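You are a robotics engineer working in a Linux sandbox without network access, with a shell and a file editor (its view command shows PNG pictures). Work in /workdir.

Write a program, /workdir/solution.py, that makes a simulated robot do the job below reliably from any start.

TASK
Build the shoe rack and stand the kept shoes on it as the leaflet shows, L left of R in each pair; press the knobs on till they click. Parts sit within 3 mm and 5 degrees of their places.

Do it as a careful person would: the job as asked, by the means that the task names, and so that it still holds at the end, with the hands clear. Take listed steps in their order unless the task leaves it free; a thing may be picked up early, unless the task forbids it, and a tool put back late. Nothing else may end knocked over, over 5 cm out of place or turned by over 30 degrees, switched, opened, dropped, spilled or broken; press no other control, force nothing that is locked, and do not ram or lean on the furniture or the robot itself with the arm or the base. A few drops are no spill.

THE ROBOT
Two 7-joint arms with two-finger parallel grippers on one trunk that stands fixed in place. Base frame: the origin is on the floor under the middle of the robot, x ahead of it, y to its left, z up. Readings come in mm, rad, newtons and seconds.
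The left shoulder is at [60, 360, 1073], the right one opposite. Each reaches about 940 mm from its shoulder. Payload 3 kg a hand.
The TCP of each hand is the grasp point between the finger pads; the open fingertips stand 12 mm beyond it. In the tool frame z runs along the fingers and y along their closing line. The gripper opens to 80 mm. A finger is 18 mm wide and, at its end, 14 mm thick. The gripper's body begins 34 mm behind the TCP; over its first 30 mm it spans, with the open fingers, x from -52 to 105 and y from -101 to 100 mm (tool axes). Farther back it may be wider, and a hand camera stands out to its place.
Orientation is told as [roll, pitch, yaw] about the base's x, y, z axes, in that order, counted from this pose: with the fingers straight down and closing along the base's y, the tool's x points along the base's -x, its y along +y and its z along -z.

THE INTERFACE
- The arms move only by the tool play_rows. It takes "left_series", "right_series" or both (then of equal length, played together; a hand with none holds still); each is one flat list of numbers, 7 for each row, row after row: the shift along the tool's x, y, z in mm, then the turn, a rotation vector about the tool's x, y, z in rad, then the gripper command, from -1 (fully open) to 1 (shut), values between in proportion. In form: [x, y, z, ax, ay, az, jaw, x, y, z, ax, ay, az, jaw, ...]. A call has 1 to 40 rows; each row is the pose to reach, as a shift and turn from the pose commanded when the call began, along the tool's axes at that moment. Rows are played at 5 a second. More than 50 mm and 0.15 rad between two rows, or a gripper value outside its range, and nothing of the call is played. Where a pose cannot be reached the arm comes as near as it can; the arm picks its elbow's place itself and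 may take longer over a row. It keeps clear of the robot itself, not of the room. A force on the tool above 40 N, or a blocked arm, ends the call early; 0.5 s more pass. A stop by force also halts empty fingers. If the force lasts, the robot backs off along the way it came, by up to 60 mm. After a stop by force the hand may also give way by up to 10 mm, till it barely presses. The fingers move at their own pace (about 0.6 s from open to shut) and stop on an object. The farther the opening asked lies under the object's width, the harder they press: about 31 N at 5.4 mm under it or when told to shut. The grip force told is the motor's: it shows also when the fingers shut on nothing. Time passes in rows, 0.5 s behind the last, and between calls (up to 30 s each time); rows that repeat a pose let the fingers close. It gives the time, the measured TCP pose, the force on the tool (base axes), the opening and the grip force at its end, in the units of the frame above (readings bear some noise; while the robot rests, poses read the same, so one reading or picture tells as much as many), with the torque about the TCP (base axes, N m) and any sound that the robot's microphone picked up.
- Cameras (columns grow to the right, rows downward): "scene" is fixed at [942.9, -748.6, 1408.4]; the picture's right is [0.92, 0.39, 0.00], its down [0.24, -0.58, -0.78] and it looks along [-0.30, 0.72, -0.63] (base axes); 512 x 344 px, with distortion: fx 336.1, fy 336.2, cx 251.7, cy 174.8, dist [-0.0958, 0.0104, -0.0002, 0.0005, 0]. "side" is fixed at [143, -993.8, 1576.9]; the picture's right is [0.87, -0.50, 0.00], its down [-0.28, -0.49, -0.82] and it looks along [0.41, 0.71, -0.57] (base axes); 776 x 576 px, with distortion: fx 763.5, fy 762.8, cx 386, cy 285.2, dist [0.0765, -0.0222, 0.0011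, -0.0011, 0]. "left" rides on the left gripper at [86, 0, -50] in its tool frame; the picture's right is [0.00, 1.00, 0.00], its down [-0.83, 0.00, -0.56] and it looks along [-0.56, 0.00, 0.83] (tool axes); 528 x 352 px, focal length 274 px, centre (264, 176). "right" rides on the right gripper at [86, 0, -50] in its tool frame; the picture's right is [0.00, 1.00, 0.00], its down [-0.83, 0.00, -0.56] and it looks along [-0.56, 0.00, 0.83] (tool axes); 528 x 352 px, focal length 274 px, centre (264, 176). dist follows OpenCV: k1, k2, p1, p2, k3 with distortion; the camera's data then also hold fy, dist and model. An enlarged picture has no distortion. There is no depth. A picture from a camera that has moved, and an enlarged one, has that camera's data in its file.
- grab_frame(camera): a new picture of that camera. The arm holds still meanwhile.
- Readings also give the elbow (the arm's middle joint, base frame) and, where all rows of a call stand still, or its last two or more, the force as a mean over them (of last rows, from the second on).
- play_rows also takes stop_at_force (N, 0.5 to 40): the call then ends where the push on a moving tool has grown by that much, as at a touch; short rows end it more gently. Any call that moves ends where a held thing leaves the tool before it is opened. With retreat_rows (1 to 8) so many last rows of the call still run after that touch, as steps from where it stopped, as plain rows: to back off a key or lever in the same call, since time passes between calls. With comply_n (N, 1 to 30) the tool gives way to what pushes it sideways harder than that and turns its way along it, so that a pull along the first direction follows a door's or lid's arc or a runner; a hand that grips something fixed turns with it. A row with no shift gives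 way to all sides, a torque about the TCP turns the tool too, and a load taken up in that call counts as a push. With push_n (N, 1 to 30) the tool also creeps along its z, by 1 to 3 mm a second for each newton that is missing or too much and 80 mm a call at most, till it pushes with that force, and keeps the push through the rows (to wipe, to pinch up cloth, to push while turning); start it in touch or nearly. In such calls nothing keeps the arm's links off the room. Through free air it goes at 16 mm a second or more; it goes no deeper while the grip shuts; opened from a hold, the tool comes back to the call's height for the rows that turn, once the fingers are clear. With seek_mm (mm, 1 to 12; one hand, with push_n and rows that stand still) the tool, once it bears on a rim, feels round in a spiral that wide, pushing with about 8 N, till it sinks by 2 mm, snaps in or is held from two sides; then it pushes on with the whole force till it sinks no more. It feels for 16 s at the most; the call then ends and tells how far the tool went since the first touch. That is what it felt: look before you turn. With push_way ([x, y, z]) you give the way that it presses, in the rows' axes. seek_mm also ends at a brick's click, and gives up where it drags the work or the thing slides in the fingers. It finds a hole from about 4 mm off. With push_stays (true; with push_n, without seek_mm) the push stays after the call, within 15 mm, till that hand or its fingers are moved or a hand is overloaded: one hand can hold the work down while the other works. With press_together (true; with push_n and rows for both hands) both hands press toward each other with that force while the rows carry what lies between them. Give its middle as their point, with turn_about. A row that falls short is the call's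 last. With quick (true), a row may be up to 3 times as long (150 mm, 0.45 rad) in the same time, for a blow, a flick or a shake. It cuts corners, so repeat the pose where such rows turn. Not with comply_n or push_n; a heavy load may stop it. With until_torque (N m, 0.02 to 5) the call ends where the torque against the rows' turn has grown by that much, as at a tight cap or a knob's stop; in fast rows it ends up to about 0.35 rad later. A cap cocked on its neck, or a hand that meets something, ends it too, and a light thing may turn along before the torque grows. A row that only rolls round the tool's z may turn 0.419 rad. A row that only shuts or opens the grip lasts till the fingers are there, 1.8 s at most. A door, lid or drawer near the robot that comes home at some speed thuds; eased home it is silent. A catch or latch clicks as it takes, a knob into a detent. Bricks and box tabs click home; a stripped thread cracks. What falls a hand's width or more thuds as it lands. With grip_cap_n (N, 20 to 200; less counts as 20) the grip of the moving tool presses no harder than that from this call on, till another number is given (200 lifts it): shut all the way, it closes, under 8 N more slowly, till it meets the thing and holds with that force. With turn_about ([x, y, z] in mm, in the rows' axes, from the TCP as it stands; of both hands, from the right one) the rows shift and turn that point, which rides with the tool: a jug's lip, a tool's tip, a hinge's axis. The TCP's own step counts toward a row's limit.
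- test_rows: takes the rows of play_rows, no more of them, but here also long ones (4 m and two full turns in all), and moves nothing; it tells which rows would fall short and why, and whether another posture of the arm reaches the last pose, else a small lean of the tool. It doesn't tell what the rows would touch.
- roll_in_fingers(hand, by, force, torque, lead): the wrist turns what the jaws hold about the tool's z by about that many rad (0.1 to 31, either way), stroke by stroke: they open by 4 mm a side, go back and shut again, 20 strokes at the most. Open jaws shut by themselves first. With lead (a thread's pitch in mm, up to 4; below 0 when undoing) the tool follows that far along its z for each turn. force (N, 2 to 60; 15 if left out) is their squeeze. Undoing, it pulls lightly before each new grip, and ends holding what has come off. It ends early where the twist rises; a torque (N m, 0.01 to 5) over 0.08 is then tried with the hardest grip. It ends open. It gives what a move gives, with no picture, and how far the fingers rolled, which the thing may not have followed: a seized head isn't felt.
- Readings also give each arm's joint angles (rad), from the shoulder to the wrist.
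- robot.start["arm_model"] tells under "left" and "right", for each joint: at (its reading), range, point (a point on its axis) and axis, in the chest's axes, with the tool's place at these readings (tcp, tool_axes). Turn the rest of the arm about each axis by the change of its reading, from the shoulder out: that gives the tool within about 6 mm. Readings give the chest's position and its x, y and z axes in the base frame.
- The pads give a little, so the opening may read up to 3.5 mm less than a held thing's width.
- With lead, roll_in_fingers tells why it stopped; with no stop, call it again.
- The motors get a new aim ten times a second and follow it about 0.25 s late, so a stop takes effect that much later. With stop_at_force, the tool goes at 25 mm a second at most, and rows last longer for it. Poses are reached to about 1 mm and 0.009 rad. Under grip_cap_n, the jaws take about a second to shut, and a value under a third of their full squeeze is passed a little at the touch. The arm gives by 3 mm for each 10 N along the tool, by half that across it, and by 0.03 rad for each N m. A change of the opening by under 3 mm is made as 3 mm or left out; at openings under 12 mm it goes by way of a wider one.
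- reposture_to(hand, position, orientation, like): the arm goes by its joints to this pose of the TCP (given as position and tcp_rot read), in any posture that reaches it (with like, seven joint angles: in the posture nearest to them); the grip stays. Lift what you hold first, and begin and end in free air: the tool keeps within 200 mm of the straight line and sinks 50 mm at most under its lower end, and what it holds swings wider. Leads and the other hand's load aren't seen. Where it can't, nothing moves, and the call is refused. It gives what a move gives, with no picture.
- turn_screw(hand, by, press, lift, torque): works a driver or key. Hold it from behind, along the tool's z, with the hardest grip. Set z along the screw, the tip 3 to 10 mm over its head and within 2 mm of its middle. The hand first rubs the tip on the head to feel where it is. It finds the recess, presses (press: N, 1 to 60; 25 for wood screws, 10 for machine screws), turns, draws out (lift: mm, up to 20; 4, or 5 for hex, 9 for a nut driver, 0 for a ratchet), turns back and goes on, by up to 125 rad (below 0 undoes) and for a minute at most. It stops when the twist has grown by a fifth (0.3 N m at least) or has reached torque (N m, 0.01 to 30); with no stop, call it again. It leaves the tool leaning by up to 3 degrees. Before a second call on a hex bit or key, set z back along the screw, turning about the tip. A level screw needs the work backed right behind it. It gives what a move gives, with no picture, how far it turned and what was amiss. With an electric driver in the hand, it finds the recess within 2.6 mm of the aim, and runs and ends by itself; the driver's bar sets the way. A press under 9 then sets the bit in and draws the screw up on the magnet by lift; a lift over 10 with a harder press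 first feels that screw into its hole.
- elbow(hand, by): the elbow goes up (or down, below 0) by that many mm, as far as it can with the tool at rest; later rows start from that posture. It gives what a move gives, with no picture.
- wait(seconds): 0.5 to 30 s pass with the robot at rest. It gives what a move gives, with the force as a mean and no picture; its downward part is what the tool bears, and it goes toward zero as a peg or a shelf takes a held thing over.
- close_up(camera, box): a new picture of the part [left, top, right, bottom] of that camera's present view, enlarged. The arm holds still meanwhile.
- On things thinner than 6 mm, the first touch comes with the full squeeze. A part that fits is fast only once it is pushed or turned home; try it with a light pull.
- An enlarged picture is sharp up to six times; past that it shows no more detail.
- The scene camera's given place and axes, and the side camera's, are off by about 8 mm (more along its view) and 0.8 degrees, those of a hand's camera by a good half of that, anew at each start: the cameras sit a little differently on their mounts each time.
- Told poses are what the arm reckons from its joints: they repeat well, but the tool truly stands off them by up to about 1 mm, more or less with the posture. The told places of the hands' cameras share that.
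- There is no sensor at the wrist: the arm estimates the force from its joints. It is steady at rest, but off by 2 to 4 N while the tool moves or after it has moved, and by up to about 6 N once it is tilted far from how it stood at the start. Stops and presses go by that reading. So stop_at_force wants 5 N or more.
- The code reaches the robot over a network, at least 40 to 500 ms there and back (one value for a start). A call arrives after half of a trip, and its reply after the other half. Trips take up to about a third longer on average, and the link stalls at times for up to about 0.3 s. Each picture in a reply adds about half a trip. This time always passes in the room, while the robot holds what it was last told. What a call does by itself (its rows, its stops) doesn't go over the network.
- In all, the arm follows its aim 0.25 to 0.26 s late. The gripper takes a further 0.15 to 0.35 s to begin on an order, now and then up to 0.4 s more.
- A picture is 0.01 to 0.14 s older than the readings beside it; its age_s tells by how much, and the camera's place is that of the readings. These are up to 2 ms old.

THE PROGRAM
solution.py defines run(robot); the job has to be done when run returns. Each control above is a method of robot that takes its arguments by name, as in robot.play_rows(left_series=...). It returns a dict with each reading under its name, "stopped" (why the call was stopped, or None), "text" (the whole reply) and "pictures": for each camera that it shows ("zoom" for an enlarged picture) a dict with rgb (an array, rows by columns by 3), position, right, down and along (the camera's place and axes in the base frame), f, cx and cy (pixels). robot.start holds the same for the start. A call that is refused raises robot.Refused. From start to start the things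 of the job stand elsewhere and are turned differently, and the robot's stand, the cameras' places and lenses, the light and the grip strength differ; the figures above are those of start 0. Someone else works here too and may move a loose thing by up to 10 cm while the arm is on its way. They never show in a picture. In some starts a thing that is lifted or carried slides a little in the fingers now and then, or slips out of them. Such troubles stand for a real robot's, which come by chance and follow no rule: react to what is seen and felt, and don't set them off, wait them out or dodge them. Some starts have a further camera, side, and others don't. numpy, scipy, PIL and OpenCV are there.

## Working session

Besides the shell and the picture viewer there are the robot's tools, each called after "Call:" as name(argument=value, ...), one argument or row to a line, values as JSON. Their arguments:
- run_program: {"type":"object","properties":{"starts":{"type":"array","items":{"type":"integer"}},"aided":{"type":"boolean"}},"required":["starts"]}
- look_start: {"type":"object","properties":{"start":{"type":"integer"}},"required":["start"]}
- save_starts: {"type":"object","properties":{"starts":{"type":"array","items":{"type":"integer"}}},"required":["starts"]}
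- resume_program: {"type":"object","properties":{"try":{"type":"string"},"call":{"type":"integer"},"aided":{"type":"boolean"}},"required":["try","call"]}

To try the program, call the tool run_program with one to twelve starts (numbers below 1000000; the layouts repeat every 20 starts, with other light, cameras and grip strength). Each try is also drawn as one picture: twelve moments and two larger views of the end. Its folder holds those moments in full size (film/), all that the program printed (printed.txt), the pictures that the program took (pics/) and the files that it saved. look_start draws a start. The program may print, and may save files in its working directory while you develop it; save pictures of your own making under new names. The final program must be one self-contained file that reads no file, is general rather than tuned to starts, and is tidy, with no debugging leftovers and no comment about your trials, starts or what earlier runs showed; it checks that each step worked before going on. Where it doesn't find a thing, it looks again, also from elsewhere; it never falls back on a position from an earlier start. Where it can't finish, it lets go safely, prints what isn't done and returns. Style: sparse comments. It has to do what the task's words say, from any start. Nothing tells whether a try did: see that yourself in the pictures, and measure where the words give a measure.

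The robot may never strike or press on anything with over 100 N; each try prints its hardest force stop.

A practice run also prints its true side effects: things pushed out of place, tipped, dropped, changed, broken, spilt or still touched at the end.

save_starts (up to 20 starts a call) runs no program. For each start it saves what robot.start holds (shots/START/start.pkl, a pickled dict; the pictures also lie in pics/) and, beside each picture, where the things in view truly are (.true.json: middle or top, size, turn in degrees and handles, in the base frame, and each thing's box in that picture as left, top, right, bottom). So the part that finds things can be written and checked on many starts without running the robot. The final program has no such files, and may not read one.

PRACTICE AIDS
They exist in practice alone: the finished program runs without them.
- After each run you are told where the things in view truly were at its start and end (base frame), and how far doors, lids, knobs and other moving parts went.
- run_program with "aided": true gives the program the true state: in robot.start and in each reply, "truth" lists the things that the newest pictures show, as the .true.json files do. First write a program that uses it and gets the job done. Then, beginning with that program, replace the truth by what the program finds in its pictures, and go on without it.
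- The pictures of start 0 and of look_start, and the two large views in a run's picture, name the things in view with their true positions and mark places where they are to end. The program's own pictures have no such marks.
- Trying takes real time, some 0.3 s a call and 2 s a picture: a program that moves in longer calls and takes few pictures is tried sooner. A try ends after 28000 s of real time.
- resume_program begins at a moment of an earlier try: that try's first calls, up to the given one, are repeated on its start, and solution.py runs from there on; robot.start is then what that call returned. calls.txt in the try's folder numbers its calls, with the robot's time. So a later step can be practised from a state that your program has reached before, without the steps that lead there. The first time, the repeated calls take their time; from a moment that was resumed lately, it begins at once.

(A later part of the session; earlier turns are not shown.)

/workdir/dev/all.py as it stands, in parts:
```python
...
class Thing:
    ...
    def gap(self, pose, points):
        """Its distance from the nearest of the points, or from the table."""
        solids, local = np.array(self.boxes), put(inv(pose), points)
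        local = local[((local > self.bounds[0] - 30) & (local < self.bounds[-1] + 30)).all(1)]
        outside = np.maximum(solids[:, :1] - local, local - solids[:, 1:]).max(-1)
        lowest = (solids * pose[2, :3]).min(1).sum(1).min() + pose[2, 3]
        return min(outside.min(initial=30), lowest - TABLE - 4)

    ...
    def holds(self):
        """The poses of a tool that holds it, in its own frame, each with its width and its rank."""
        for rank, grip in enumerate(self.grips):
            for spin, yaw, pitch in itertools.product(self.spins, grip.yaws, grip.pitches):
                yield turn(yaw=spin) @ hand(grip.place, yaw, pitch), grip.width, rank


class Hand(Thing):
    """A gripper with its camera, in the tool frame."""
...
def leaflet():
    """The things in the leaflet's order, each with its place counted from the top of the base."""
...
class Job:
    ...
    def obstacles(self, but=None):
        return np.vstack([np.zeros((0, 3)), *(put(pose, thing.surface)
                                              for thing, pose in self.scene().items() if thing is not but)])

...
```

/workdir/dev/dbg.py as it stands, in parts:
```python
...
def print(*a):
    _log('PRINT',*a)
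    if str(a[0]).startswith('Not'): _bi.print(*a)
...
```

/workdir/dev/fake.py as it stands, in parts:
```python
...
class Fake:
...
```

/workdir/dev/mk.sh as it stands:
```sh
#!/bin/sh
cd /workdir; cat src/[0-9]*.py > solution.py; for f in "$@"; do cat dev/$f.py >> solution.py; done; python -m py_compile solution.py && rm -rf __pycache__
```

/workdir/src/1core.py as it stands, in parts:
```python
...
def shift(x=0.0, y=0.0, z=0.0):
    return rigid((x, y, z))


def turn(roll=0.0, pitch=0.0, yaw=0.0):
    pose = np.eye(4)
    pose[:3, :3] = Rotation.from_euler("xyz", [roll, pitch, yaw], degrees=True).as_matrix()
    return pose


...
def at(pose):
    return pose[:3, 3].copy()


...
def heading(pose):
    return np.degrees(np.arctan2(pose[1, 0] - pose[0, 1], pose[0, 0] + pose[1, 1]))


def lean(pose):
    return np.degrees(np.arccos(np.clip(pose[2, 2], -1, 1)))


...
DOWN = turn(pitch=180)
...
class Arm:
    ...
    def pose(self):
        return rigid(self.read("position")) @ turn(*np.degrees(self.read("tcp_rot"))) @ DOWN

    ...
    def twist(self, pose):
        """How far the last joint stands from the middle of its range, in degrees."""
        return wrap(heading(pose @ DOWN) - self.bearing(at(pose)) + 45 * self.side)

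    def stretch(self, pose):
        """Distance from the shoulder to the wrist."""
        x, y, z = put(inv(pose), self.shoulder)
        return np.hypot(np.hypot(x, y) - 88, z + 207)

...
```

```bash
cd /workdir && cat src/3job.py
```

```text
# ---------------------------------------------------------------- the job

TOP = Post.BODY + Shelf.height
RELEASE = 7.0
Step = collections.namedtuple("Step", "like place")
Plan = collections.namedtuple("Plan", "arm hold slant width opening spin")


def leaflet():
    """The things in the leaflet's order, each with its place counted from the top of the base."""
    def pair(kind, y, z):
        return [Step(Shoe(kind, side), shift(0, y + 31.5 * side, z + Frame.SLATS)) for side in (1, -1)]

    return [*pair("boot", 0, 0),
            *(Step(Post(), rigid(corner)) for corner in Frame.CORNERS),
            Step(Shelf(), shift(z=TOP)),
            *(Step(Knob(), rigid(corner) @ shift(z=TOP + 0.5)) for corner in Frame.CORNERS),
            *pair("strap shoe", 67, TOP),
            *pair("trainer", -67, TOP)]


def way_out(pose):
    """The direction in which fingers come clear of a thing."""
    return pose[:3, 2] if lean(pose) < 60 else np.array([0, 0, 1.0])


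class Job:
    def __init__(self, robot):
        self.robot = robot
        self.arms = self.left, self.right = Arm(robot, "left"), Arm(robot, "right")
        self.base = Base()
        self.todo = leaflet()
        self.built = {self.base: np.eye(4)}
        self.loose = []
        self.strayed = {}
        self.vacant = []
        self.corrections = collections.Counter()
        self.held = self.holder = self.in_hand = self.grip = None
        self.misses = 0
        self.watcher = self.latest = None

    # ------------------------------------------------------------ moving about

    def scene(self):
        things = [*self.built, *self.loose]
        return {thing: thing.pose for thing in things if thing.pose is not None and thing is not self.held}

    def obstacles(self, but=None):
        return np.vstack([np.zeros((0, 3)), *(put(pose, thing.surface)
                                              for thing, pose in self.scene().items() if thing is not but)])

    def travel(self, arm, goal, opening=None):
        """Takes the hand up, over everything and down to a goal, or as near as it reaches."""
        if apart(arm.aim, goal)[0] > 60:
            arm.raise_elbow()
        points, solids = self.obstacles(), {Hand(opening or arm.width): np.eye(4)}
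        if arm is self.holder:
            solids[self.held] = self.in_hand
        goal = arm.within_reach(goal)
        hang = max(-put(goal @ offset, solid.bounds)[:, 2].min() + goal[2, 3] for solid, offset in solids.items())
        height = max(arm.aim[2, 3], goal[2, 3])
        if norm((at(goal) - at(arm.aim))[:2]) > 60:
            height = max(height, TABLE + 110 + hang)
        while True:
            up, over = (arm.within_reach(at_height(pose, height)) for pose in (arm.aim, goal))
            gaps = [min(solid.gap(pose @ offset, points) for solid, offset in solids.items())
                    for pose in arm.between(up, over, 20)]
            if min(gaps) > min(14, apart(up, over)[0] + 3 * apart(up, over)[1]) or height > 1080:
                break
            height += 15
        pace = 30 if arm is self.holder else 45
        if arm is self.left and over[1, 3] > max(up[1, 3] + 200, 250):
            arm.go(up, *arm.between(up, over, 20)[:len(gaps) // 2 + 1][-1:], pace=pace, opening=opening)
            arm.raise_elbow()
            up = arm.aim
        arm.go(up, over, goal, pace=pace, opening=opening)

    def hover(self, arm, pose):
        """Takes the hand to a pose for looking, or as much higher as it needs to be."""
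        points = self.obstacles()
        while not Hand(OPEN).comes_down(arm.within_reach(pose), points, 10):
            pose = shift(z=15) @ pose
        self.travel(arm, pose, None if arm is self.holder else OPEN)

    def park(self, arm):
        beside = 0 if self.base.pose is None else self.base.pose[1, 3]
        rest = hand((460, max(beside + 380, 370), 1090) if arm is self.left else (420, -500, 1080))
        if apart(arm.aim, rest)[0] > 30:
            self.travel(arm, rest)

    def make_way(self, arm):
        self.park(self.right if arm is self.left else self.left)

    # ------------------------------------------------------------ looking

    def look(self, arm, points=None, margin=0.12):
        view = arm.look(points, margin)
        view.scene = self.scene()
        view.scene.update({Hand(other.width): other.pose for other in self.arms if other is not arm})
        if self.held:
            view.scene[self.held] = self.holder.pose @ self.in_hand
        return view

    def forget_moved(self, view, like):
        for thing in self.loose[:]:
            if thing.kind == like.kind and view.shows(view.pixels(put(thing.pose, thing.bounds))).mean() > 0.7:
                pose, share = fit(thing.pose, {thing: np.eye(4)}, [view], RESTING)
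                if share < max(thing.least_share, 0.6) or apart(pose, thing.pose)[0] > 6:
                    self.loose.remove(thing)
                    del view.scene[thing]

    def notice(self, arm, view, like):
        """Notes the things of one kind that stand upright on the table in a picture."""
        for guess in like.guesses(view, like.floor):
            known = [put(pose, thing.bounds) for thing, pose in self.scene().items() if thing.kind == like.kind]
            if sample(view.cover(known), view.pixels(put(guess, [like.bounds.mean(0)])))[0]:
                continue
            thing = copy.copy(like)
            closer = self.look(arm, put(guess, like.bounds), 0.05) if isinstance(like, (Shoe, Frame)) else view
            pose, share = thing.identify(closer, guess)
            if share > max(thing.least_share, 0.65):
                thing.pose = view.scene[thing] = level(pose)
                self.loose.append(thing)

    def track(self, arm, view, like):
        """Looks from two sides at each patch of a thing's colour, to find it however it lies."""
        for pixel in like.spots(view):
            deck = max((thing for thing in self.built if isinstance(thing, Frame)), key=lambda thing: thing.pose[2, 3])
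            place = view.on_plane(pixel, deck.pose[2, 3] + 15)
            if (abs(put(inv(deck.pose), place)[:2]) > (90, 165)).any():
                place = view.on_plane(pixel, TABLE + 30)
            if not (300 < place[0] < 950 and -650 < place[1] < 500):
                continue
            views, thing = [], copy.copy(like)
            for yaw in (-90 * arm.side, 0):
                self.hover(arm, overlook(place, arm.bearing(place) + yaw, min(place[2] + 220, 1090)))
                views.append(self.look(arm, place + ring(np.ptp(like.bounds) / 2 + 25, 0), 0))
            pose, share = thing.tumbled(views, place)
            if share > thing.least_share:
                thing.pose = settled(pose)
                self.loose.append(thing)
                return

    def lookouts(self, like):
        """Where to look for a kind of thing: where it was lost, beside the base, then all over the table."""
        if like.kind in self.strayed:
            arm, (x, y, _) = self.strayed[like.kind]
            yield arm, hand((x - 90, y, 1100), 0, 10)
        if self.base.pose is not None:
            x, y, _ = at(self.base.pose)
            yield {Shoe: (self.right, hand((x - 150, y - 310, 1080), 0, 10)),
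                   Post: (self.left, hand((x - 110, y + 90, 1080), 30, 5)),
                   Shelf: (self.left, hand((x - 140, y + 370, 1100), 0, 10)),
                   Knob: (self.left, hand((x - 200, y + 30, 1040), 0, 10)),
                   Base: (self.left, hand((x - 120, y + 30, 1100), 0, 10))}[type(like)]
        for y, x in itertools.product((170, 400, -80, -400), (520, 400, 680)):
            yield self.left if y > 0 else self.right, hand((x, y, 1100), 0, 10)

    def search(self, like):
        """Takes pictures from one lookout after the other."""
        for arm, pose in self.lookouts(like):
            self.make_way(arm)
            self.hover(arm, pose)
            yield arm, self.look(arm)

    def find(self, like):
        """The loose things of a name; they are looked for if none is known."""
        def known():
            return [thing for thing in self.loose if str(thing) == str(like)]

        def missing(kind):
            count = collections.Counter(step.like.kind for step in self.todo)
            return sum(thing.kind == kind.kind for thing in self.loose) < count[kind.kind]

        if known():
            return known()
        for arm, view in self.search(like):
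            for kind in [Shoe(kind) for kind in Shoe.GRIPS] if isinstance(like, Shoe) else [like]:
                self.forget_moved(view, kind)
                if missing(kind) and not (isinstance(kind, Shoe) and kind.kind in self.strayed):
                    self.notice(arm, view, kind)
                if missing(kind) and isinstance(kind, Coloured):
                    self.track(arm, view, kind)
            if known():
                return known()
        raise Trouble(f"no {like} is in sight")

    def measure_rack(self, views, prior=None, spread=(20, 20, 1, 0.15, 0.15, 10), reach=8.0):
        if prior is None:
            prior = level(at_height(self.base.pose, TABLE + Base.height))
        parts = {thing: place for thing, place in self.built.items() if not isinstance(thing, Shoe)}
        pose, share = fit(prior, parts, views, spread, reach)
        if share < (0.58 if any(isinstance(thing, Shelf) for thing in parts) else Base.least_share):
            return False
        for thing, place in self.built.items():
            thing.pose = pose @ place
        return True

    def spot_rack(self, arm, view):
        """Finds the rack in a picture, wherever it stands now."""
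        if self.base.pose is not None and self.measure_rack([view]):
            return True
        frame, place = [part for part in self.built.items() if isinstance(part[0], Frame)][-1]
        for guess in frame.guesses(view, TABLE + Base.height + place[2, 3] - frame.height):
            closer = self.look(arm, put(guess, frame.bounds), 0.03)
            seen, share = frame.identify(closer, guess, (20, 20, 15, 0.1, 0.1, 10))
            if share > 0.58 and abs(seen[2, 3] - guess[2, 3]) < 6:
                if self.measure_rack([closer], level(at_height(seen, guess[2, 3])) @ inv(place)):
                    return True
        return False

    def find_rack(self):
        if not any(self.spot_rack(arm, view) for arm, view in self.search(self.base)):
            raise Trouble("the rack's base is not in sight")

    def watch_rack(self, arm):
        """Looks down on the rack to see where it stands now; returns the picture."""
        top = max(thing.pose[2, 3] for thing in self.scene() if isinstance(thing, Frame))
        for yaw in (0, -30 * arm.side, None):
            if yaw is None:
                self.find_rack()
            self.make_way(arm)
            frame = at_height(level(self.base.pose), top)
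            self.hover(arm, overlook(at(frame), heading(frame) + (yaw or 0), min(top + 230, 1080)))
            view = self.look(arm, put(frame, corners((-84, 84), (-160, 160), (0, 60))), 0.03)
            if self.spot_rack(arm, view):
                self.watcher = arm
                return view
        raise Trouble("the rack is not clear to see")

    def align_camera(self, arm):
        """Refines how a camera sits on its hand, by looking at the base from three sides."""
        self.make_way(arm)
        base, sightings = level(at_height(self.base.pose, TABLE + Base.height)), []
        for yaw, height in ((-90, 1020), (45, 980), (0, 945)):
            self.hover(arm, overlook(at(base), heading(base) + yaw * arm.side, height))
            view = self.look(arm, put(base, self.base.bounds), 0.03)
            if self.spot_rack(arm, view):
                sightings.append((view, self.base.measure([view], self.base.pose, (10, 10, 5, 1, 1, 3))[0]))
        if len(sightings) < 3 or max(apart(seen, base)[0] for _, seen in sightings) > 12:
            raise Trouble("the base was not seen in one place from all sides")
        arm.mount = mount_error(sightings, base, Base.CORNERS) @ arm.mount

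    def prepare(self):
        for arm in self.arms:
            for place in ((520, 230), (450, 380), (600, 120)):
                arm.go(hand((place[0], place[1] * arm.side, 1100), 0, 10))
                if arm.calibrate():
                    break
        if not self.spot_rack(self.left, self.look(self.left)):
            self.find_rack()
        self.find(Post())
        for arm in self.arms:
            self.align_camera(arm)

    # ------------------------------------------------------------ choosing a grip

    def plan(self, thing, start, goal):
        """The easiest grip that reaches a thing at both its start and its goal, clear of all else."""
        def strain(arm, pose):
            stretch = arm.stretch(shift(z=25) @ pose if pose[2, 3] > 860 else pose)
            twist, tilt = abs(arm.twist(pose)), lean(pose @ DOWN)
            if stretch > 706 or twist > 150 or tilt > 57:
                return np.inf
            return max(stretch - 670, 0) / 2 + stretch / 40 + max(twist - 60, 0) / 8 + twist / 50 + tilt / 2

        options = []
        arms = [self.left] if isinstance(thing, Shelf) else self.arms
        for arm, (hold, width, rank), slant in itertools.product(arms, thing.holds(), thing.slants):
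            cost = strain(arm, start @ hold @ turn(slant)) + 25 * rank + 3 * abs(slant) + 6 * (arm is not self.watcher)
            for spin in [turn(yaw=yaw) for yaw in thing.spins if cost < np.inf]:
                whole = cost + strain(arm, goal @ spin @ hold)
                options += [(whole - play, Plan(arm, hold, turn(slant), width, width + play, spin))
                            for play in (16, 9) if whole < np.inf]
        points = self.obstacles(but=thing)
        for _, plan in sorted(options, key=lambda option: option[0]):
            ends = start @ plan.hold @ plan.slant, goal @ plan.spin @ plan.hold
            if (Hand(plan.opening).comes_down(ends[0], points, 2, way_out(start))
                    and Hand(plan.width + RELEASE).comes_down(ends[1], points, 0)
                    and all(lean(end @ DOWN) < 22 or plan.arm.can_reach(end) for end in ends)):
                return plan
        return None

    def regrip(self, thing, goal):
        """Stands a shoe on a free place of the mat, from which it can be taken to its goal."""
        points = self.obstacles(but=thing)
        for spot in self.vacant if isinstance(thing, Shoe) else []:
            free = thing.gap(shift(z=10) @ spot, points) > 5 and self.plan(thing, spot, goal)
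            plan = free and self.plan(thing, thing.pose, spot)
            if plan:
                self.make_way(plan.arm)
                self.take(thing, plan)
                self.set_down(spot)
                return self.plan(thing, thing.pose, goal)
        return None

    # ------------------------------------------------------------ taking and letting go

    def lose(self, arm, thing, place):
        self.loose = [other for other in self.loose if other is not thing]
        self.strayed[thing.kind] = arm, place

    def take(self, thing, plan):
        arm, name, views = plan.arm, str(thing), []

        def fail(why):
            self.lose(arm, thing, at(thing.pose))
            raise Trouble(why)

        grasp, way = thing.pose @ plan.hold @ plan.slant, way_out(thing.pose)
        clear = ((put(thing.pose, thing.bounds) - at(grasp)) @ way).max() + 20
        for back, up in ((70, 80), (0, 10)):
            over = grasp if lean(grasp @ DOWN) < 29 else shift(z=30) @ level(grasp @ DOWN) @ DOWN
            self.hover(arm, rigid([0, 0, clear + up] - back * level(grasp @ DOWN)[:3, 0]) @ over)
            views.append(self.look(arm, put(thing.pose, thing.bounds), 0.1))
            pose, share = thing.measure(views, thing.pose, RESTING if lean(thing.pose) < 1 else (2, 2, 2, 1, 1, 1))
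            if min(share, fit(pose, {thing: np.eye(4)}, views[-1:], RESTING, 3.0)[1]) < thing.least_share:
                fail(f"the {name} is not where it was")
            thing.pose = moved_to(thing.pose, at(pose)) if isinstance(thing, Knob) else settled(pose)
            if str(thing) != name:
                raise Trouble(f"this is the {thing}, not the {name}")
            grasp = thing.pose @ plan.hold @ plan.slant
        arm.jaws(plan.opening)
        self.travel(arm, rigid(clear * way) @ grasp)
        if arm.feel(grasp, 8, 5) and apart(arm.pose, grasp)[0] > 3:
            fail(f"the fingers met something over the {name}")
        arm.jaws(0)
        if abs(arm.width - plan.width) > 2 + 0.15 * plan.width:
            arm.jaws(max(plan.opening, arm.width + RELEASE))
            fail(f"the fingers missed the {name}")
        self.held, self.holder, self.grip, self.misses = thing, arm, plan, 0
        self.in_hand = plan.slant @ inv(arm.pose) @ thing.pose
        self.in_hand[1, 3] = inv(plan.hold)[1, 3]
        if isinstance(thing, Shoe) and thing.kind not in self.strayed and thing.pose[2, 3] < TABLE + 10:
            self.vacant.append(thing.pose)
        arm.go(shift(z=30) @ arm.aim, pace=8)

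    def let_go(self):
        arm = self.holder
        self.held.pose = level(arm.pose @ self.in_hand)
        self.held = self.holder = None
        arm.jaws(arm.width + RELEASE + 1)
        arm.go(arm.within_reach(shift(z=55) @ arm.aim), pace=15)

    def set_down(self, pose):
        seat = level(pose) @ inv(self.in_hand)
        self.travel(self.holder, shift(z=25) @ seat)
        self.holder.feel(shift(z=-40) @ seat, 6)
        self.let_go()

    def recover(self):
        """Frees the hands after a trouble; a thing that will not go in is put back, to be gripped anew."""
        if self.holder:
            self.holder.jaws(0)
            self.misses += 1
            if self.holder.width < 0.4 * self.grip.width:
                self.lose(self.holder, self.held, at(self.holder.pose @ self.in_hand))
                self.held = self.holder = None
        for arm in self.arms:
            if arm.aim[2, 3] < 1000:
                arm.play(arm.route([arm.within_reach(shift(z=50) @ arm.aim)], 10))
            arm.raise_elbow()
        if self.held and self.misses >= 3 and not isinstance(self.held, Post):
            self.set_down(self.held.pose)

    # ------------------------------------------------------------ fitting

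    def tool_for(self, place, above=0.0):
        """The tool pose that has the held thing so far above a place on the rack."""
        return shift(z=above) @ level(self.base.pose @ place) @ inv(self.in_hand)

    def aside(self):
        """A small shift, another one after each miss."""
        return rigid(0.9 * (self.misses > 1) * ring(1, 0, 7)[3 * self.misses % 7])

    def lower(self, place, force):
        """Lowers the held thing till it bears; returns how far it then stands above its place."""
        arm, seat = self.holder, self.tool_for(place)
        for _ in range(3):
            before = arm.pose[2, 3] - seat[2, 3]
            arm.feel(at_height(arm.aim, seat[2, 3] - 3), force)
            if "left the tool" in (arm.reply["stopped"] or ""):
                raise Trouble(f"the {self.held} slipped from the fingers")
            left = arm.pose[2, 3] - seat[2, 3]
            if not 2.5 < left < min(before, self.held.entry) - 1:
                break
        return left

    def line_up(self, place):
        """Brings a post over its socket, or a knob over its dowel; returns a picture of that."""
        arm = self.holder
        self.travel(arm, self.tool_for(place, self.held.entry + 25))
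        view = self.look(arm, put(self.base.pose @ place, corners((-22, 22), (-22, 22), (0, 10))))
        if not self.measure_rack([view], None, (2, 2, 0.02, 0.01, 0.01, 0.1), 4.0):
            self.watch_rack(arm)
            raise Trouble("the rack's corner is not where it was")
        return view

    def fit_post(self, place):
        arm, post = self.holder, self.held
        views = [self.line_up(place), self.look(arm, put(arm.pose @ self.in_hand, post.bounds))]
        tool, share = fit(arm.pose, {post: self.in_hand}, views, (0.05, 0.3, 3, 0.3, 3, 0.5))
        if share > 0.3:
            self.in_hand = inv(arm.pose) @ tool @ self.in_hand
        arm.go(self.aside() @ self.tool_for(place, post.entry + 3), pace=12)
        if self.lower(place, 8) > 2.5:
            raise Trouble("the post did not go into its socket")

    def fit_knob(self, place):
        arm = self.holder
        self.line_up(place)
        arm.go(self.aside() @ self.tool_for(place, Knob.entry + 3), pace=12)
        arm.clicked = False
        if self.lower(place, 8) > 8:
            raise Trouble("the knob did not go over its dowel")
        arm.press(25)
        if not arm.clicked:
            raise Trouble("the knob did not click")

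    def corner_views(self, pose, heights, half=25):
        return [self.look(self.right, put(pose, corner + corners((-half, half), (-half, half), heights)))
                for corner in Frame.CORNERS[:3]]

    def watch_posts(self):
        """Sets the right hand's camera beside the rack, to guide the shelf onto the posts."""
        self.hover(self.right, at_height(level(self.base.pose) @ hand((0, -195, 0), 90), 1100))
        whole = self.look(self.right)
        if not (self.spot_rack(self.right, whole) and self.measure_rack(
                [whole, *self.corner_views(self.base.pose, (60, Post.TIP))], self.base.pose, (5, 5, 3, 1, 1, 1), 3.0)):
            raise Trouble("the posts are not where they were")

    def measure_shelf(self):
        """Sees how the shelf hangs in the left hand; returns by how much that has changed."""
        expected, shelf, best = self.left.pose @ self.in_hand, HeldShelf(), (None, 0.0)
        views = self.corner_views(expected @ inv(self.grip.spin), [0], 30)
        for view in views:
            view.scene.pop(self.held)
        for x, z, pitch in itertools.product((0, 7, -7), (2, 8), (0, 2.5, -2.5, 5, -5)):
            slid = self.left.pose @ shift(x, 0, z) @ turn(pitch=pitch) @ self.in_hand
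            best = best_of([best, shelf.measure(views, slid, (5, 10, 5, 3, 1, 1))])
            if best[1] > 0.88:
                break
        if best[1] < 0.75:
            raise Trouble("the shelf's holes are not in sight")
        self.in_hand = inv(self.left.pose) @ best[0]
        return abs(put(best[0], Frame.CORNERS) - put(expected, Frame.CORNERS)).max()

    def fit_shelf(self, place):
        arm, entry = self.left, Shelf.entry
        if apart(arm.aim, self.tool_for(place, entry))[0] > 260:
            self.travel(arm, self.tool_for(shift(-70, 230) @ place, entry + 30))
        self.travel(arm, self.tool_for(place, entry + 30))
        for above in (entry + 8, entry + 3):
            self.measure_shelf()
            arm.go(self.tool_for(place, above), pace=10)
        if arm.feel(shift(z=-11) @ arm.aim) or self.measure_shelf() > 3.5 or self.lower(place, 8) > 3:
            raise Trouble("the shelf did not go down on the posts")

    def stand_shoe(self, place):
        self.travel(self.holder, self.tool_for(place, 22))
        if self.lower(place, 5) > 12:
            raise Trouble("the shoe met something over its place")

    def inspect(self):
        """Checks the latest thing and the shoes in the open; what is out of place is to be done again."""
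        arm, latest = self.latest
        view = self.watch_rack(arm)
        deck = max(place[2, 3] for thing, place in self.built.items() if isinstance(thing, Frame))
        for thing, place in list(self.built.items()):
            shoe = isinstance(thing, Shoe) and place[2, 3] > deck - 20
            if not shoe and thing is not latest:
                continue
            goal = self.base.pose @ place
            closer = self.look(arm, put(goal, thing.bounds)) if thing is latest else view
            pose, share = fit(goal, {thing: np.eye(4)}, [closer], RESTING if shoe else (1, 1, 0.3, 1, 1, 0.5))
            distance, angle = apart(pose, goal)
            slack = 1 + 0.25 * self.corrections[str(thing)] + 0.8 * (thing is not latest) if shoe else 2
            if share < thing.least_share or distance > 1.7 * slack or angle > 3 * slack:
                print("off", thing, round(share, 2), round(distance, 1), round(angle, 1))
                if not shoe:
                    continue
                self.corrections[str(thing)] += 1
                self.todo.insert(0, Step(thing, self.built.pop(thing)))
                if share > thing.least_share:
                    thing.pose = level(pose)
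                    self.loose.append(thing)
                else:
                    self.lose(arm, thing, at(goal))

    def fetch(self, step):
        goal = self.base.pose @ step.place
        thing = min(self.find(step.like), key=lambda thing: thing.pose[0, 3] if isinstance(thing, Post)
                    else abs(thing.pose[1, 3] - goal[1, 3]))
        plan = self.plan(thing, thing.pose, goal) or self.regrip(thing, goal)
        if plan is None:
            self.loose.remove(thing)
            raise Trouble(f"no grip takes the {thing} to its place")
        if isinstance(thing, Shelf):
            self.watch_posts()
        elif isinstance(thing, Shoe) and plan.arm is not self.watcher:
            self.watch_rack(plan.arm)
        else:
            self.make_way(plan.arm)
        self.take(thing, plan)

    def advance(self):
        """Does the next step of the leaflet."""
        if self.held is None:
            self.fetch(self.todo[0])
        arm, thing, place = self.holder, self.held, self.todo[0].place
        fitting = {Post: self.fit_post, Shelf: self.fit_shelf, Knob: self.fit_knob, Shoe: self.stand_shoe}
        fitting[type(thing)](place @ self.grip.spin)
        self.todo.pop(0)
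        self.loose.remove(thing)
        self.built[thing] = place
        self.latest = arm, thing
        self.attempt(self.let_go)

    def attempt(self, action, *arguments):
        try:
            action(*arguments)
        except (Trouble, self.robot.Refused) as trouble:
            print(f"Trouble: {trouble}")
            return False
        return True

    def persist(self, action, tries=8):
        for _ in range(tries):
            if self.attempt(action):
                return True
            self.attempt(self.recover)
        return False

    def run(self):
        going = self.persist(self.prepare)
        while going and self.todo:
            going = self.persist(self.advance) and self.persist(self.inspect)
        if self.held:
            self.attempt(self.set_down, self.held.pose)
        for arm in self.arms:
            self.attempt(self.park, arm)
        if not going:
            print("Not done:", ", ".join(str(step.like) for step in self.todo) or "the last check")


def run(robot):
    Job(robot).run()
```

```bash
cd /workdir && cat dev/dbg.py dev/fake.py dev/allfake.sh dev/lg dev/ed.py
```

```text
# DEBUG
import pickle as _pk, sys as _sys, builtins as _bi
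np.set_printoptions(precision=1,suppress=True,linewidth=170)
_N=[0]; _TR=[None]; _SPY=[None]; _JOB=[None]; _LOG=open('log.txt','w'); _J=open('joints.txt','w')
def _log(*a): _bi.print(f'{_SPY[0].n:4d}',*a,file=_LOG,flush=True)
def print(*a):
    _log('PRINT',*a)
    if str(a[0]).startswith('Not'): _bi.print(*a)
def _who(d=2):
    f=_sys._getframe(d); o=[]
    while f and len(o)<2:
        n=f.f_code.co_name
        if not n.startswith(('<','_')) and n not in('look','measure','advance','fetch','persist','run','play','call'): o.append(n)
        f=f.f_back
    return '-'.join(o[::-1])
def _sc(d): return [(str(t) if not isinstance(t,Hand) else 'hand',p) for t,p in d.items()]
_vi=View.__init__
def _vinit(self,picture,mount,width):
    _vi(self,picture,mount,width); _N[0]+=1; self.n=_N[0]; tag=_who()
    d={k:v for k,v in picture.items() if k!='rgb'}; d.update(mount=mount,width=width,truth=_TR[0]); self.truth=_TR[0]
    _pk.dump(d,open(f'v{_N[0]:03d}_{tag}.pk','wb')); cv2.imwrite(f'v{_N[0]:03d}_{tag}.png',np.asarray(picture['rgb'])[:,:,::-1])
View.__init__=_vinit
_fit=fit; _FITS=[]
def _cmp(thing,pose,views):
    c=put(pose,thing.bounds.mean(0)*[0,0,1]); T=[t for v in views[-1:] for t in v.truth or [] if t['name'].endswith(thing.kind)]
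    if not T: return ''
    t=min(T,key=lambda t:norm(c-t['centre'])); per={'post':90,'knob':1e-3,'base':180,'shelf':180}.get(thing.kind,360)
    a=(heading(pose)-t['yaw']-(0 if thing.kind=='shelf' else 90)+per/2)%per-per/2
    dz=pose[2,3]-t['foot_top_z'][0] if isinstance(thing,Shoe) else c[2]-t['centre'][2]-(6 if thing.kind=='base' else 0)
    return f"err {(c-t['centre'])[:2]} z {dz:.1f} yaw {a:.1f} tilt {lean(pose):.1f}/{t['tilt']}"
def fit(prior,parts,views,spread,*a,**k):
    p,s=_fit(prior,parts,views,spread,*a,**k); t=next(iter(parts)); d=inv(prior)@p
    _FITS.append(dict(who=_who(),prior=prior,parts=_sc(parts),views=[(v.n,_sc(v.scene)) for v in views],spread=spread,a=a,k=k,pose=p,share=s))
    _log(f'fit{len(_FITS)-1}',_who(),t,[v.n for v in views],f's{s:.2f}',at(d),np.degrees(rotvec(d)),_cmp(t,p@parts[t],views))
    return p,s
class _Spy:
    def __init__(s,r): s._r=r; s.start=r.start; s.Refused=r.Refused; s.n=0; _TR[0]=r.start.get('truth'); _SPY[0]=s
    def __getattr__(s,k):
        def call(**kw):
            r=getattr(s._r,k)(**kw); s.n+=1
            if r.get('pictures'): _TR[0]=r.get('truth')
            if k=='play_rows':
                n='left' if 'left_series' in kw else 'right'; w=_who()
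                if r['stopped'] or r.get('heard') or len(kw)>1 or (w.endswith('jaws') and kw[n+'_series'][-1]>.9):
                    _log(w,n,r[n+'_position'],np.degrees(r[n+'_tcp_rot']).round(),'F',r[n+'_wrist_force'],'w',r[n+'_gripper_width'],r[n+'_finger_force'],(r['stopped'] or '')[:90],r.get('heard') or '',f"t{r['time_s']:.0f}",'el',np.int32(r[n+'_elbow']))
            if k in('play_rows','elbow'):
                n=kw.get('hand') or n; _bi.print(s.n,k[:5],n,np.int32(r[n+'_position']),np.int32(np.degrees(r[n+'_tcp_rot'])),np.int32(r[n+'_elbow']),np.int32(np.degrees(r[n+'_joint angles'])),'|'.join(l for l in r['text'].split('\n') if not l.startswith(('left_','right_','time_s','chest')))[:400],file=_J,flush=True)
            return r
        return call
_run=run
def run(robot):
    try: _run(_Spy(robot))
    finally: _pk.dump(_FITS,open('fits.pkk','wb'))
"""offline stand-in: crude renderer + kinematics, only for catching logic errors"""
from u import *
import time
def layout(s):
    th={}
    for c in ['scene','side','left','right']:
        for t in json.load(open(f'/workdir/shots/{s}/pics/000_{c}.true.json'))['things']: th[(t['name'],tuple(t['centre']))]=t
    W=[];n={}
    for t in th.values():
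        k=t['name'].split()[-1]; n[k]=n.get(k,0)+1
        if k=='block': continue
        o={'base':Base,'shelf':Shelf,'post':Post,'knob':Knob}.get(k,lambda:Shoe(t['name'][8:],3-2*n[k]))()
        o.pose=tpose(t,k in('base','shelf'))@shift(z=16*(k=='post')); W.append(o)
    P=[o for o in W if o.kind=='post']
    if len(P)<4:
        P.sort(key=lambda o:o.pose[0,3]); o=Post(); o.pose=P[0].pose@shift(-75); W.append(o)
    return W
COL={'boot':(100,70,150),'strap shoe':(170,50,50),'trainer':(205,115,55),'knob':(65,115,75)}
def solids(o):
    wd=(235,180,125) if o.kind=='shelf' else (190,145,100)
    if isinstance(o,Frame):
        return [(box((x-12,x+12),(-134,134),(-18,-12.5)),wd) for x in(0,29,-29,58,-58)]+[(box((-74,74),(-134,134),(-22,-13)),(40,30,20))]+[(box((74*s,84*s),(-134,134),(-22,0)),wd) for s in(1,-1)]+[(box((-84,84),(134*s,160*s),(-22,0)),wd) for s in(1,-1)]
    return list(zip(o.boxes,[wd,(215,215,215),(180,125,75)]))
V0=type('V0',(View,),{'__init__':View.__init__})
class Fake:
    class Refused(Exception): pass
    def __init__(s,st):
        s.start=pickle.load(open(f'/workdir/shots/{st}/start.pkl','rb')); s.W=layout(st); s.r={k:v for k,v in s.start.items() if k!='pictures'}; s.t=0
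        s.P={n:Arm(s,n).pose for n in('left','right')}; s.w={n:79.9 for n in s.P}; s.h={}; s.calls=s.pics=0; s.hook=None
    def reply(s,**k):
        s.calls+=1
        for n,p in s.P.items():
            s.r[n+'_position']=at(p).round(1).tolist(); s.r[n+'_tcp_rot']=Rotation.from_matrix((p@DOWN)[:3,:3]).as_euler('xyz').round(3).tolist(); s.r[n+'_gripper_width']=s.w[n]
        return {**s.r,'stopped':None,'text':'','time_s':s.t,**k}
    def wait(s,seconds): return s.reply()
    def elbow(s,**k): return s.reply()
    def test_rows(s,**k): return s.reply()
    def play_rows(s,left_series=None,right_series=None,**k):
        n='left' if left_series else 'right'; rows=np.reshape(left_series or right_series,(-1,7)); p0=s.P[n]; last=np.eye(4); assert len(rows)<=40
        for r in rows:
            d=rigid(r[:3],r[3:6]); a=apart(last,d); assert a[0]<=50 and a[1]<8.59,a; last=d; s.P[n]=p0@d; s.t+=.2
            st=Arm(s,n).stretch(s.P[n])
            if st>720: print('  !! stretch',round(st),sys._getframe(3).f_code.co_name); break
            w=40*(1-r[6])
            if n in s.h and w>s.w[n]:
                o=s.h.pop(n)[0]
                B=[b for b in s.W if b.kind=='base'][0].pose
                for l,pl in leaflet():
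                    if l.kind==o.kind and apart(B@pl,o.pose)[0]<12: o.pose=at_height(level(o.pose),(B@pl)[2,3])
                if o.pose[2,3]<750: o.pose=at_height(level(o.pose),744)
                if s.hook: s.hook('release',o)
            if n not in s.h:
                if w<1 and s.w[n]>1:
                    for o in s.W:
                        q=put(inv(s.P[n])@o.pose,o.surface); q=q[(abs(q[:,0])<10)&(abs(q[:,1])<s.w[n]/2)&(q[:,2]>-5)&(q[:,2]<12)]
                        if len(q): s.h[n]=(o,inv(s.P[n])@o.pose); w=min(o.grips,key=lambda g:norm(put(o.pose,g.place)-at(s.P[n]))).width
                s.w[n]=w
            if n in s.h: s.h[n][0].pose=s.P[n]@s.h[n][1]
            ob=[o for o in s.W if o is not s.h.get(n,[0])[0]]
            for o in ob:
                q=put(o.pose,o.surface)
                if Hand(s.w[n]).gap(s.P[n],q)<(-5 if o.kind=='boot' else -1) and w>1: print('  !! hand hits',o,sys._getframe(3).f_code.co_name)
        if s.hook:
            x=s.hook('move',n)
            if x: return s.reply(stopped=x)
        return s.reply(heard='snap' if 'push_n' in k else None)
    def shot(s,n,f,cx,cy):
        s.pics+=1; C=s.P[n]@MOUNT; pic=dict(position=at(C),right=C[:3,0],down=C[:3,1],along=C[:3,2],f=f,cx=cx,cy=cy,rgb=np.zeros((352,528,3),np.uint8)); v=V0(pic,MOUNT,s.w[n])
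        im=pic['rgb']; im[:]=(165,140,100); Z=np.full((352,528),9e3); U=np.dstack([*np.meshgrid((np.arange(528)-v.centre[0])/f,(np.arange(352)-v.centre[1])/f),np.ones((352,528))])
        for o in s.W:
            if put(v.inverse@o.pose,o.bounds)[:,2].max()<10: continue
            if isinstance(o,Coloured):
                z=put(v.inverse@o.pose,o.bounds.mean(0))[2]-15
                if z<5: continue
                m=(v.cover([put(o.pose,o.rings[-1])])>0)&(z<Z+30); im[m]=(70,70,70)
                m=(o.pattern(v,o.pose)>0)&(z<Z+30); im[m]=COL[o.kind]; Z[m]=z; continue
            T=inv(o.pose)@C
            for b,c in solids(o):
                I=np.nonzero(v.cover([put(o.pose,corners(*(b+[[-1],[1]]).T))])); d=U[I]@T[:3,:3].T+1e-9; t=(b[:,None]-at(T))/d; a,e=t.min(0).max(1),t.max(0).min(1)
                ok=(a<e)&(a>0)&(a<Z[I]); J=(I[0][ok],I[1][ok]); Z[J]=a[ok]; im[J]=c
                if isinstance(o,Frame):
                    q=abs(abs(at(T)+d[ok]*a[ok,None])-[68,147,0]); k=((q.max(1)<6.6) if o.kind=='base' else norm(q,axis=1)<5.85); im[J[0][k],J[1][k]]=40
        im[v.fingers>0]=50
        return pic
    def grab_frame(s,camera):
        p=s.start['pictures'][camera]; return s.reply(pictures={camera:s.shot(camera,p['f'],p['cx'],p['cy'])})
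    def close_up(s,camera,box):
        p=s.start['pictures'][camera]; k=528/(box[2]-box[0]); return s.reply(pictures={'zoom':s.shot(camera,p['f']*k,(p['cx']-box[0])*k,(p['cy']-box[1])*k)})
Arm.calibrate=lambda self:True; Base.least_share=0.55
def report(R,st,t0):
    B=[o for o in R.W if o.kind=='base'][0]; e=[min(apart(o.pose,B.pose@p)[0] for o in R.W if str(o)==str(t)) for t,p in leaflet()]
    print('layout',st,'errors',' '.join(str(round(x)) for x in e),R.calls,'calls',R.pics,'pics',round(time.time()-t0),'s')
if __name__=='__main__':
    if sys.argv[1]=='dbg':
        os.makedirs('/tmp/fk',exist_ok=True); os.chdir('/tmp/fk'); os.system('rm -f /tmp/fk/*')
        import u; exec(compile(open('/workdir/dev/dbg.py').read(),'/workdir/dev/dbg.py','exec'),u.__dict__); run=u.run; del sys.argv[1]
    for st in map(int,sys.argv[1:]):
        t0=time.time(); R=Fake(st); run(R); report(R,st,t0)
#!/bin/sh
cd /workdir/dev; export OMP_NUM_THREADS=1
python fake.py 0 1 2 3 4 5 6 7 8 9 2>&1 | grep -v "hits boot\|^off" |uniq > /tmp/a.txt &  python fake.py 10 11 12 13 14 15 16 17 18 19 2>&1 | grep -v "hits boot\|^off" | uniq > /tmp/b.txt; wait; cat /tmp/a.txt /tmp/b.txt | cut -c1-130 | grep -v "hand hits"; cat /tmp/a.txt /tmp/b.txt | grep "hand hits" | sort | uniq -c
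#!/bin/sh
# lg RUN FROM TO [grep]
awk -v a=$2 -v b=$3 '$1>=a && $1<=b' /workdir/runs/$1/log.txt | grep -v "notice" | grep -E "${4:-.}" | sed -e 's/stopped in row [0-9]* ([a-z]* hand): the force on the tool changed by as much as was asked; the c*/TOUCH/; s/spot_rack-measure_rack base/rack/; s/-measure_held/-held/; s/-measure_rack base/-rack/; s/  */ /g; s/\[ /[/g; s/ \]/]/g' | cut -c1-170
def edit(p,*pairs):
    p='/workdir/'+p; s=open(p).read()
    for a,b in zip(pairs[::2],pairs[1::2]):
        if isinstance(a,tuple):
            i=s.index(a[0]); j=s.index(a[1],i); s=s[:i]+b+s[j:]
        else:
            assert s.count(a)==1,(s.count(a),a); s=s.replace(a,b)
    open(p,'w').write(s)
```

```bash
cd /workdir && cat dev/u.py | head -30; dev/mk.sh; cd dev; export OMP_NUM_THREADS=1; (timeout 400 python fake.py 0 2>&1 | tail -22 | cut -c1-160) & (timeout 400 python fake.py 19 2>&1 | tail -22 | cut -c1-160 > /tmp/b.txt); wait; echo; cat /tmp/b.txt
```

```text
import pickle,glob,json,sys,os
_src=''.join(open(f).read() for f in sorted(glob.glob('/workdir/src/[0-9]*.py')))
exec(compile(_src,'/workdir/dev/all.py','exec')); open('/workdir/dev/all.py','w').write(_src)
np.set_printoptions(precision=2,suppress=True,linewidth=170)
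def lv(f):
    f=glob.glob(f)[0] if '*' in f else f
    f=os.path.splitext(f)[0]; d=pickle.load(open(f+'.pk','rb')); d['rgb']=cv2.imread(f+'.png')[:,:,::-1]
    v=View(d,d['mount'],d['width']); v.d=d; v.truth=d['truth']; v.raw=d['rgb']; v.file=f; return v
def sv(s,cam):
    d=pickle.load(open(f'/workdir/shots/{s}/start.pkl','rb')); p=d['pictures'][cam]
    v=View(p,MOUNT,79.9); v=View(p,rough_mount(v),79.9); v.raw=p['rgb']; v.truth=json.load(open(f'/workdir/shots/{s}/pics/000_{cam}.true.json'))['things']; return v
def tpose(t,top=False):
    return rigid([*t['centre'][:2],t['foot_top_z'][int(top)]])@turn(yaw=t['yaw']+(0 if 'shelf' in t['name'] else 90))
def canvas(v,S=1): return cv2.resize(np.ascontiguousarray(v.raw[:,:,::-1]),None,fx=S,fy=S,interpolation=cv2.INTER_CUBIC)
def dots(im,pts,col=(0,255,0),S=1,r=14):
    for u in pts:
        if abs(u).max()<5000: cv2.circle(im,tuple(int(round(((a+.5)*S-.5)*16)) for a in u),r,col,-1,cv2.LINE_AA,4)
    return im
def sheet(ims,cols,name='a',scale=1):
    ims=list(ims); h=max(i.shape[0] for i in ims); w=max(i.shape[1] for i in ims)
    ims=[cv2.copyMakeBorder(i if i.ndim==3 else np.dstack([i]*3),0,h-i.shape[0],0,w-i.shape[1],0) for i in ims]
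    while len(ims)%cols: ims.append(ims[0]*0)
    im=np.vstack([np.hstack(ims[i:i+cols]) for i in range(0,len(ims),cols)])
    cv2.imwrite(f'/workdir/v/{name}.png',cv2.resize(im,None,fx=scale,fy=scale,interpolation=cv2.INTER_AREA))
def mk(name):
    if name=='hand': return Hand(80)
    if name[-2:] in(' L',' R'): return Shoe(name[:-2],1 if name[-1]=='L' else -1)
    return dict(base=Base,shelf=Shelf,post=Post,knob=Knob)[name]()
def fits(run):
    for i,F in enumerate(pickle.load(open(f'/workdir/runs/{run}/fits.pkk','rb'))):
    action(*arguments)
    ~~~~~~^^^^^^^^^^^^
  File "/workdir/dev/all.py", line 1404, in inspect
    view = self.watch_rack(arm)
  File "/workdir/dev/all.py", line 1161, in watch_rack
    self.hover(arm, overlook(at(frame), heading(frame) + (yaw or 0), min(top + 230, 1080)))
    ~~~~~~~~~~^^^^^^^^^^^^^^^^^^^^^^^^^^^^^^^^^^^^^^^^^^^^^^^^^^^^^^^^^^^^^^^^^^^^^^^^^^^^^
  File "/workdir/dev/all.py", line 1020, in hover
    self.travel(arm, pose, None if arm is self.holder else OPEN)
    ~~~~~~~~~~~^^^^^^^^^^^^^^^^^^^^^^^^^^^^^^^^^^^^^^^^^^^^^^^^^
  File "/workdir/dev/all.py", line 1013, in travel
    arm.go(up, over, goal, pace=pace, opening=opening)
    ~~~~~~^^^^^^^^^^^^^^^^^^^^^^^^^^^^^^^^^^^^^^^^^^^^
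  File "/workdir/dev/all.py", line 426, in go
    stopped = self.play(poses + poses[-1:] * 2)
  File "/workdir/dev/all.py", line 397, in play
    self.reply = self.robot.play_rows(**self.series(poses[:count]), **options)
                 ~~~~~~~~~~~~~~~~~~~~^^^^^^^^^^^^^^^^^^^^^^^^^^^^^^^^^^^^^^^^^
  File "/workdir/dev/fake.py", line 41, in play_rows
    d=rigid(r[:3],r[3:6]); a=apart(last,d); assert a[0]<=50 and a[1]<8.59,a; last=d; s.P[n]=p0@d; s.t+=.2
                                                   ^^^^^^^^^^^^^^^^^^^^^^
AssertionError: (np.float64(74.3727871394457), np.float64(112.56165078852068))

layout 19 errors 1 1 1 1 0 1 1 1 2 0 1 2 1 2 1 341 calls 106 pics 54 s
```

```bash
cd /workdir/dev; export OMP_NUM_THREADS=1; (timeout 400 python fake.py 0 2>&1 | grep -v "^ *File\|^    \|hits boot" | uniq | cut -c1-160) & (cat t11.py; timeout 400 python t11.py 2>&1 | tail -22 | cut -c1-260 > /tmp/b.txt); wait; echo; cat /tmp/b.txt
```

```text
from fake import *
for s in (0,2,19):
    R=Fake(s); J=Job(R); J.base.pose=[o for o in R.W if o.kind=='base'][0].pose; J.loose=[o for o in R.W if o.kind!='base']; o=[]
    for st in leaflet():
        g=J.base.pose@st.place; t=min([x for x in J.loose if str(x)==str(st.like)],key=lambda t:t.pose[0,3] if isinstance(t,Post) else abs(t.pose[1,3]-g[1,3]))
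        p=J.plan(t,t.pose,g)
        if p is None:
            o.append(f'\n   NONE {t} {at(inv(J.base.pose)@t.pose).round()} '+' '.join(f"{a.name[0]}{min(a.stretch(t.pose@h) for h,w,d in t.holds() if w==W):.0f}/{min(a.stretch(shift(z=40)@g@h) for h,w,d in t.holds() if w==W):.0f}" for W in [x.width for x in t.grips] for a in J.arms))
        else:
            J.watcher=p.arm; o.append(f"{t.kind[0]}{p.arm.name[0].upper()}{lean(p.hold@DOWN):.0f}{'h'*(p.width==10.5)}{'S'*int(lean(p.slant)/6)}")
        J.loose.remove(t); t.pose=g; J.built[t]=st.place
    print(s,*o)
  !! stretch 721 travel
Traceback (most recent call last):
AssertionError: (np.float64(74.3727871394457), np.float64(112.56165078852068))

0 bR7 bR0 pR20 pL20 pL20 pL20 sL0 kR20 kL20 kR0 kL0 sR25 sR8h tR7 tR0
2 bR0 bR0 pR14 pL7 pL14 pL0 sL0 kR7 kL7 kR0 kL0 sR20 
   NONE strap shoe R [  47. -240.  -30.] l820/567 r613/616 l849/590 r719/630 tR0 tR0
19 bR0 bR0 pR7 pL7 pL27 pL0 sL0 kR7 kL7 kR0 kL0 sR7 sR8h tR0 tR0
```

```bash
cd /workdir/dev; export OMP_NUM_THREADS=1; cat > t13.py <<'E'
from fake import *
s=2
R=Fake(s); J=Job(R); J.base.pose=[o for o in R.W if o.kind=='base'][0].pose; J.loose=[o for o in R.W if o.kind!='base']; o=[]
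for t in J.loose:
    if isinstance(t,Shoe): print(t,at(inv(J.base.pose)@t.pose).round(),round(heading(t.pose)))
for st in leaflet():
    g=J.base.pose@st.place; t=min([x for x in J.loose if str(x)==str(st.like)],key=lambda t:t.pose[0,3] if isinstance(t,Post) else abs(t.pose[1,3]-g[1,3]))
    if str(t)=='strap shoe R':
        P=J.obstacles(but=t); a=J.right
        for (h,w,r),sl in itertools.product(t.holds(),t.slants):
            e=t.pose@h@turn(sl)
            if w<11 and a.stretch(e)<725: print(round(heading(h@DOWN)),round(lean(h@DOWN)),sl,round(a.stretch(e)),round(a.twist(e)),round(a.twist(g@h)),[round(Hand(w+9).gap(shift(z=z)@e,P)) for z in (0,25,50,75)],round(Hand(w+7).gap(g@h,P)))
    J.loose.remove(t); t.pose=g; J.built[t]=st.place
E
python t13.py
```

```text
boot L [  47. -417.  -30.] 2
boot R [-108. -244.  -30.] -5
strap shoe L [-111. -328.  -30.] 1
strap shoe R [  47. -240.  -30.] -167
trainer L [-115. -411.  -30.] -6
trainer R [  50. -334.  -30.] 0
90 0 0 719 -133 12 [-18, -18, -19, -20] 13
90 0 -7 696 -133 12 [-19, -19, -19, -20] 13
90 0 -14 676 -133 12 [-20, -19, -18, -17] 13
90 8 0 719 -133 12 [-12, -12, -17, -17] 11
90 8 -7 696 -132 12 [-14, -14, -19, -19] 11
90 8 -14 676 -132 12 [-15, -15, -19, -19] 11
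90 8 0 721 -133 12 [-16, -20, -20, -18] 11
90 8 -7 698 -133 12 [-19, -20, -20, -19] 11
90 8 -14 678 -134 12 [-19, -20, -20, -20] 11
90 18 0 720 -133 12 [-28, -20, -12, -18] 11
90 18 -7 697 -132 12 [-28, -20, -12, -16] 11
90 18 -14 677 -130 12 [-26, -20, -12, -16] 11
90 18 -7 702 -134 12 [-17, -20, -20, -10] 12
90 18 -14 681 -135 12 [-17, -20, -20, -11] 12
-90 0 0 719 47 -168 [14, 14, 16, 17] 13
-90 0 7 696 47 -168 [14, 14, 16, 17] 13
-90 0 14 676 47 -168 [14, 14, 16, 17] 13
-90 8 0 721 47 -168 [25, 25, 23, 21] 11
-90 8 7 698 47 -168 [22, 25, 23, 21] 11
-90 8 14 678 46 -168 [19, 25, 23, 21] 11
-90 8 0 719 47 -168 [-5, -2, 2, 8] 11
-90 8 7 696 48 -168 [-5, -2, 2, 8] 11
-90 8 14 676 48 -168 [-5, -2, 2, 8] 11
-90 18 7 702 46 -168 [7, 25, 28, 27] 0
-90 18 14 681 45 -168 [3, 22, 28, 27] 0
-90 18 0 720 47 -168 [-33, -25, -17, -2] 11
-90 18 7 697 48 -168 [-33, -25, -17, -3] 11
-90 18 14 677 50 -168 [-30, -25, -17, -4] 11
```

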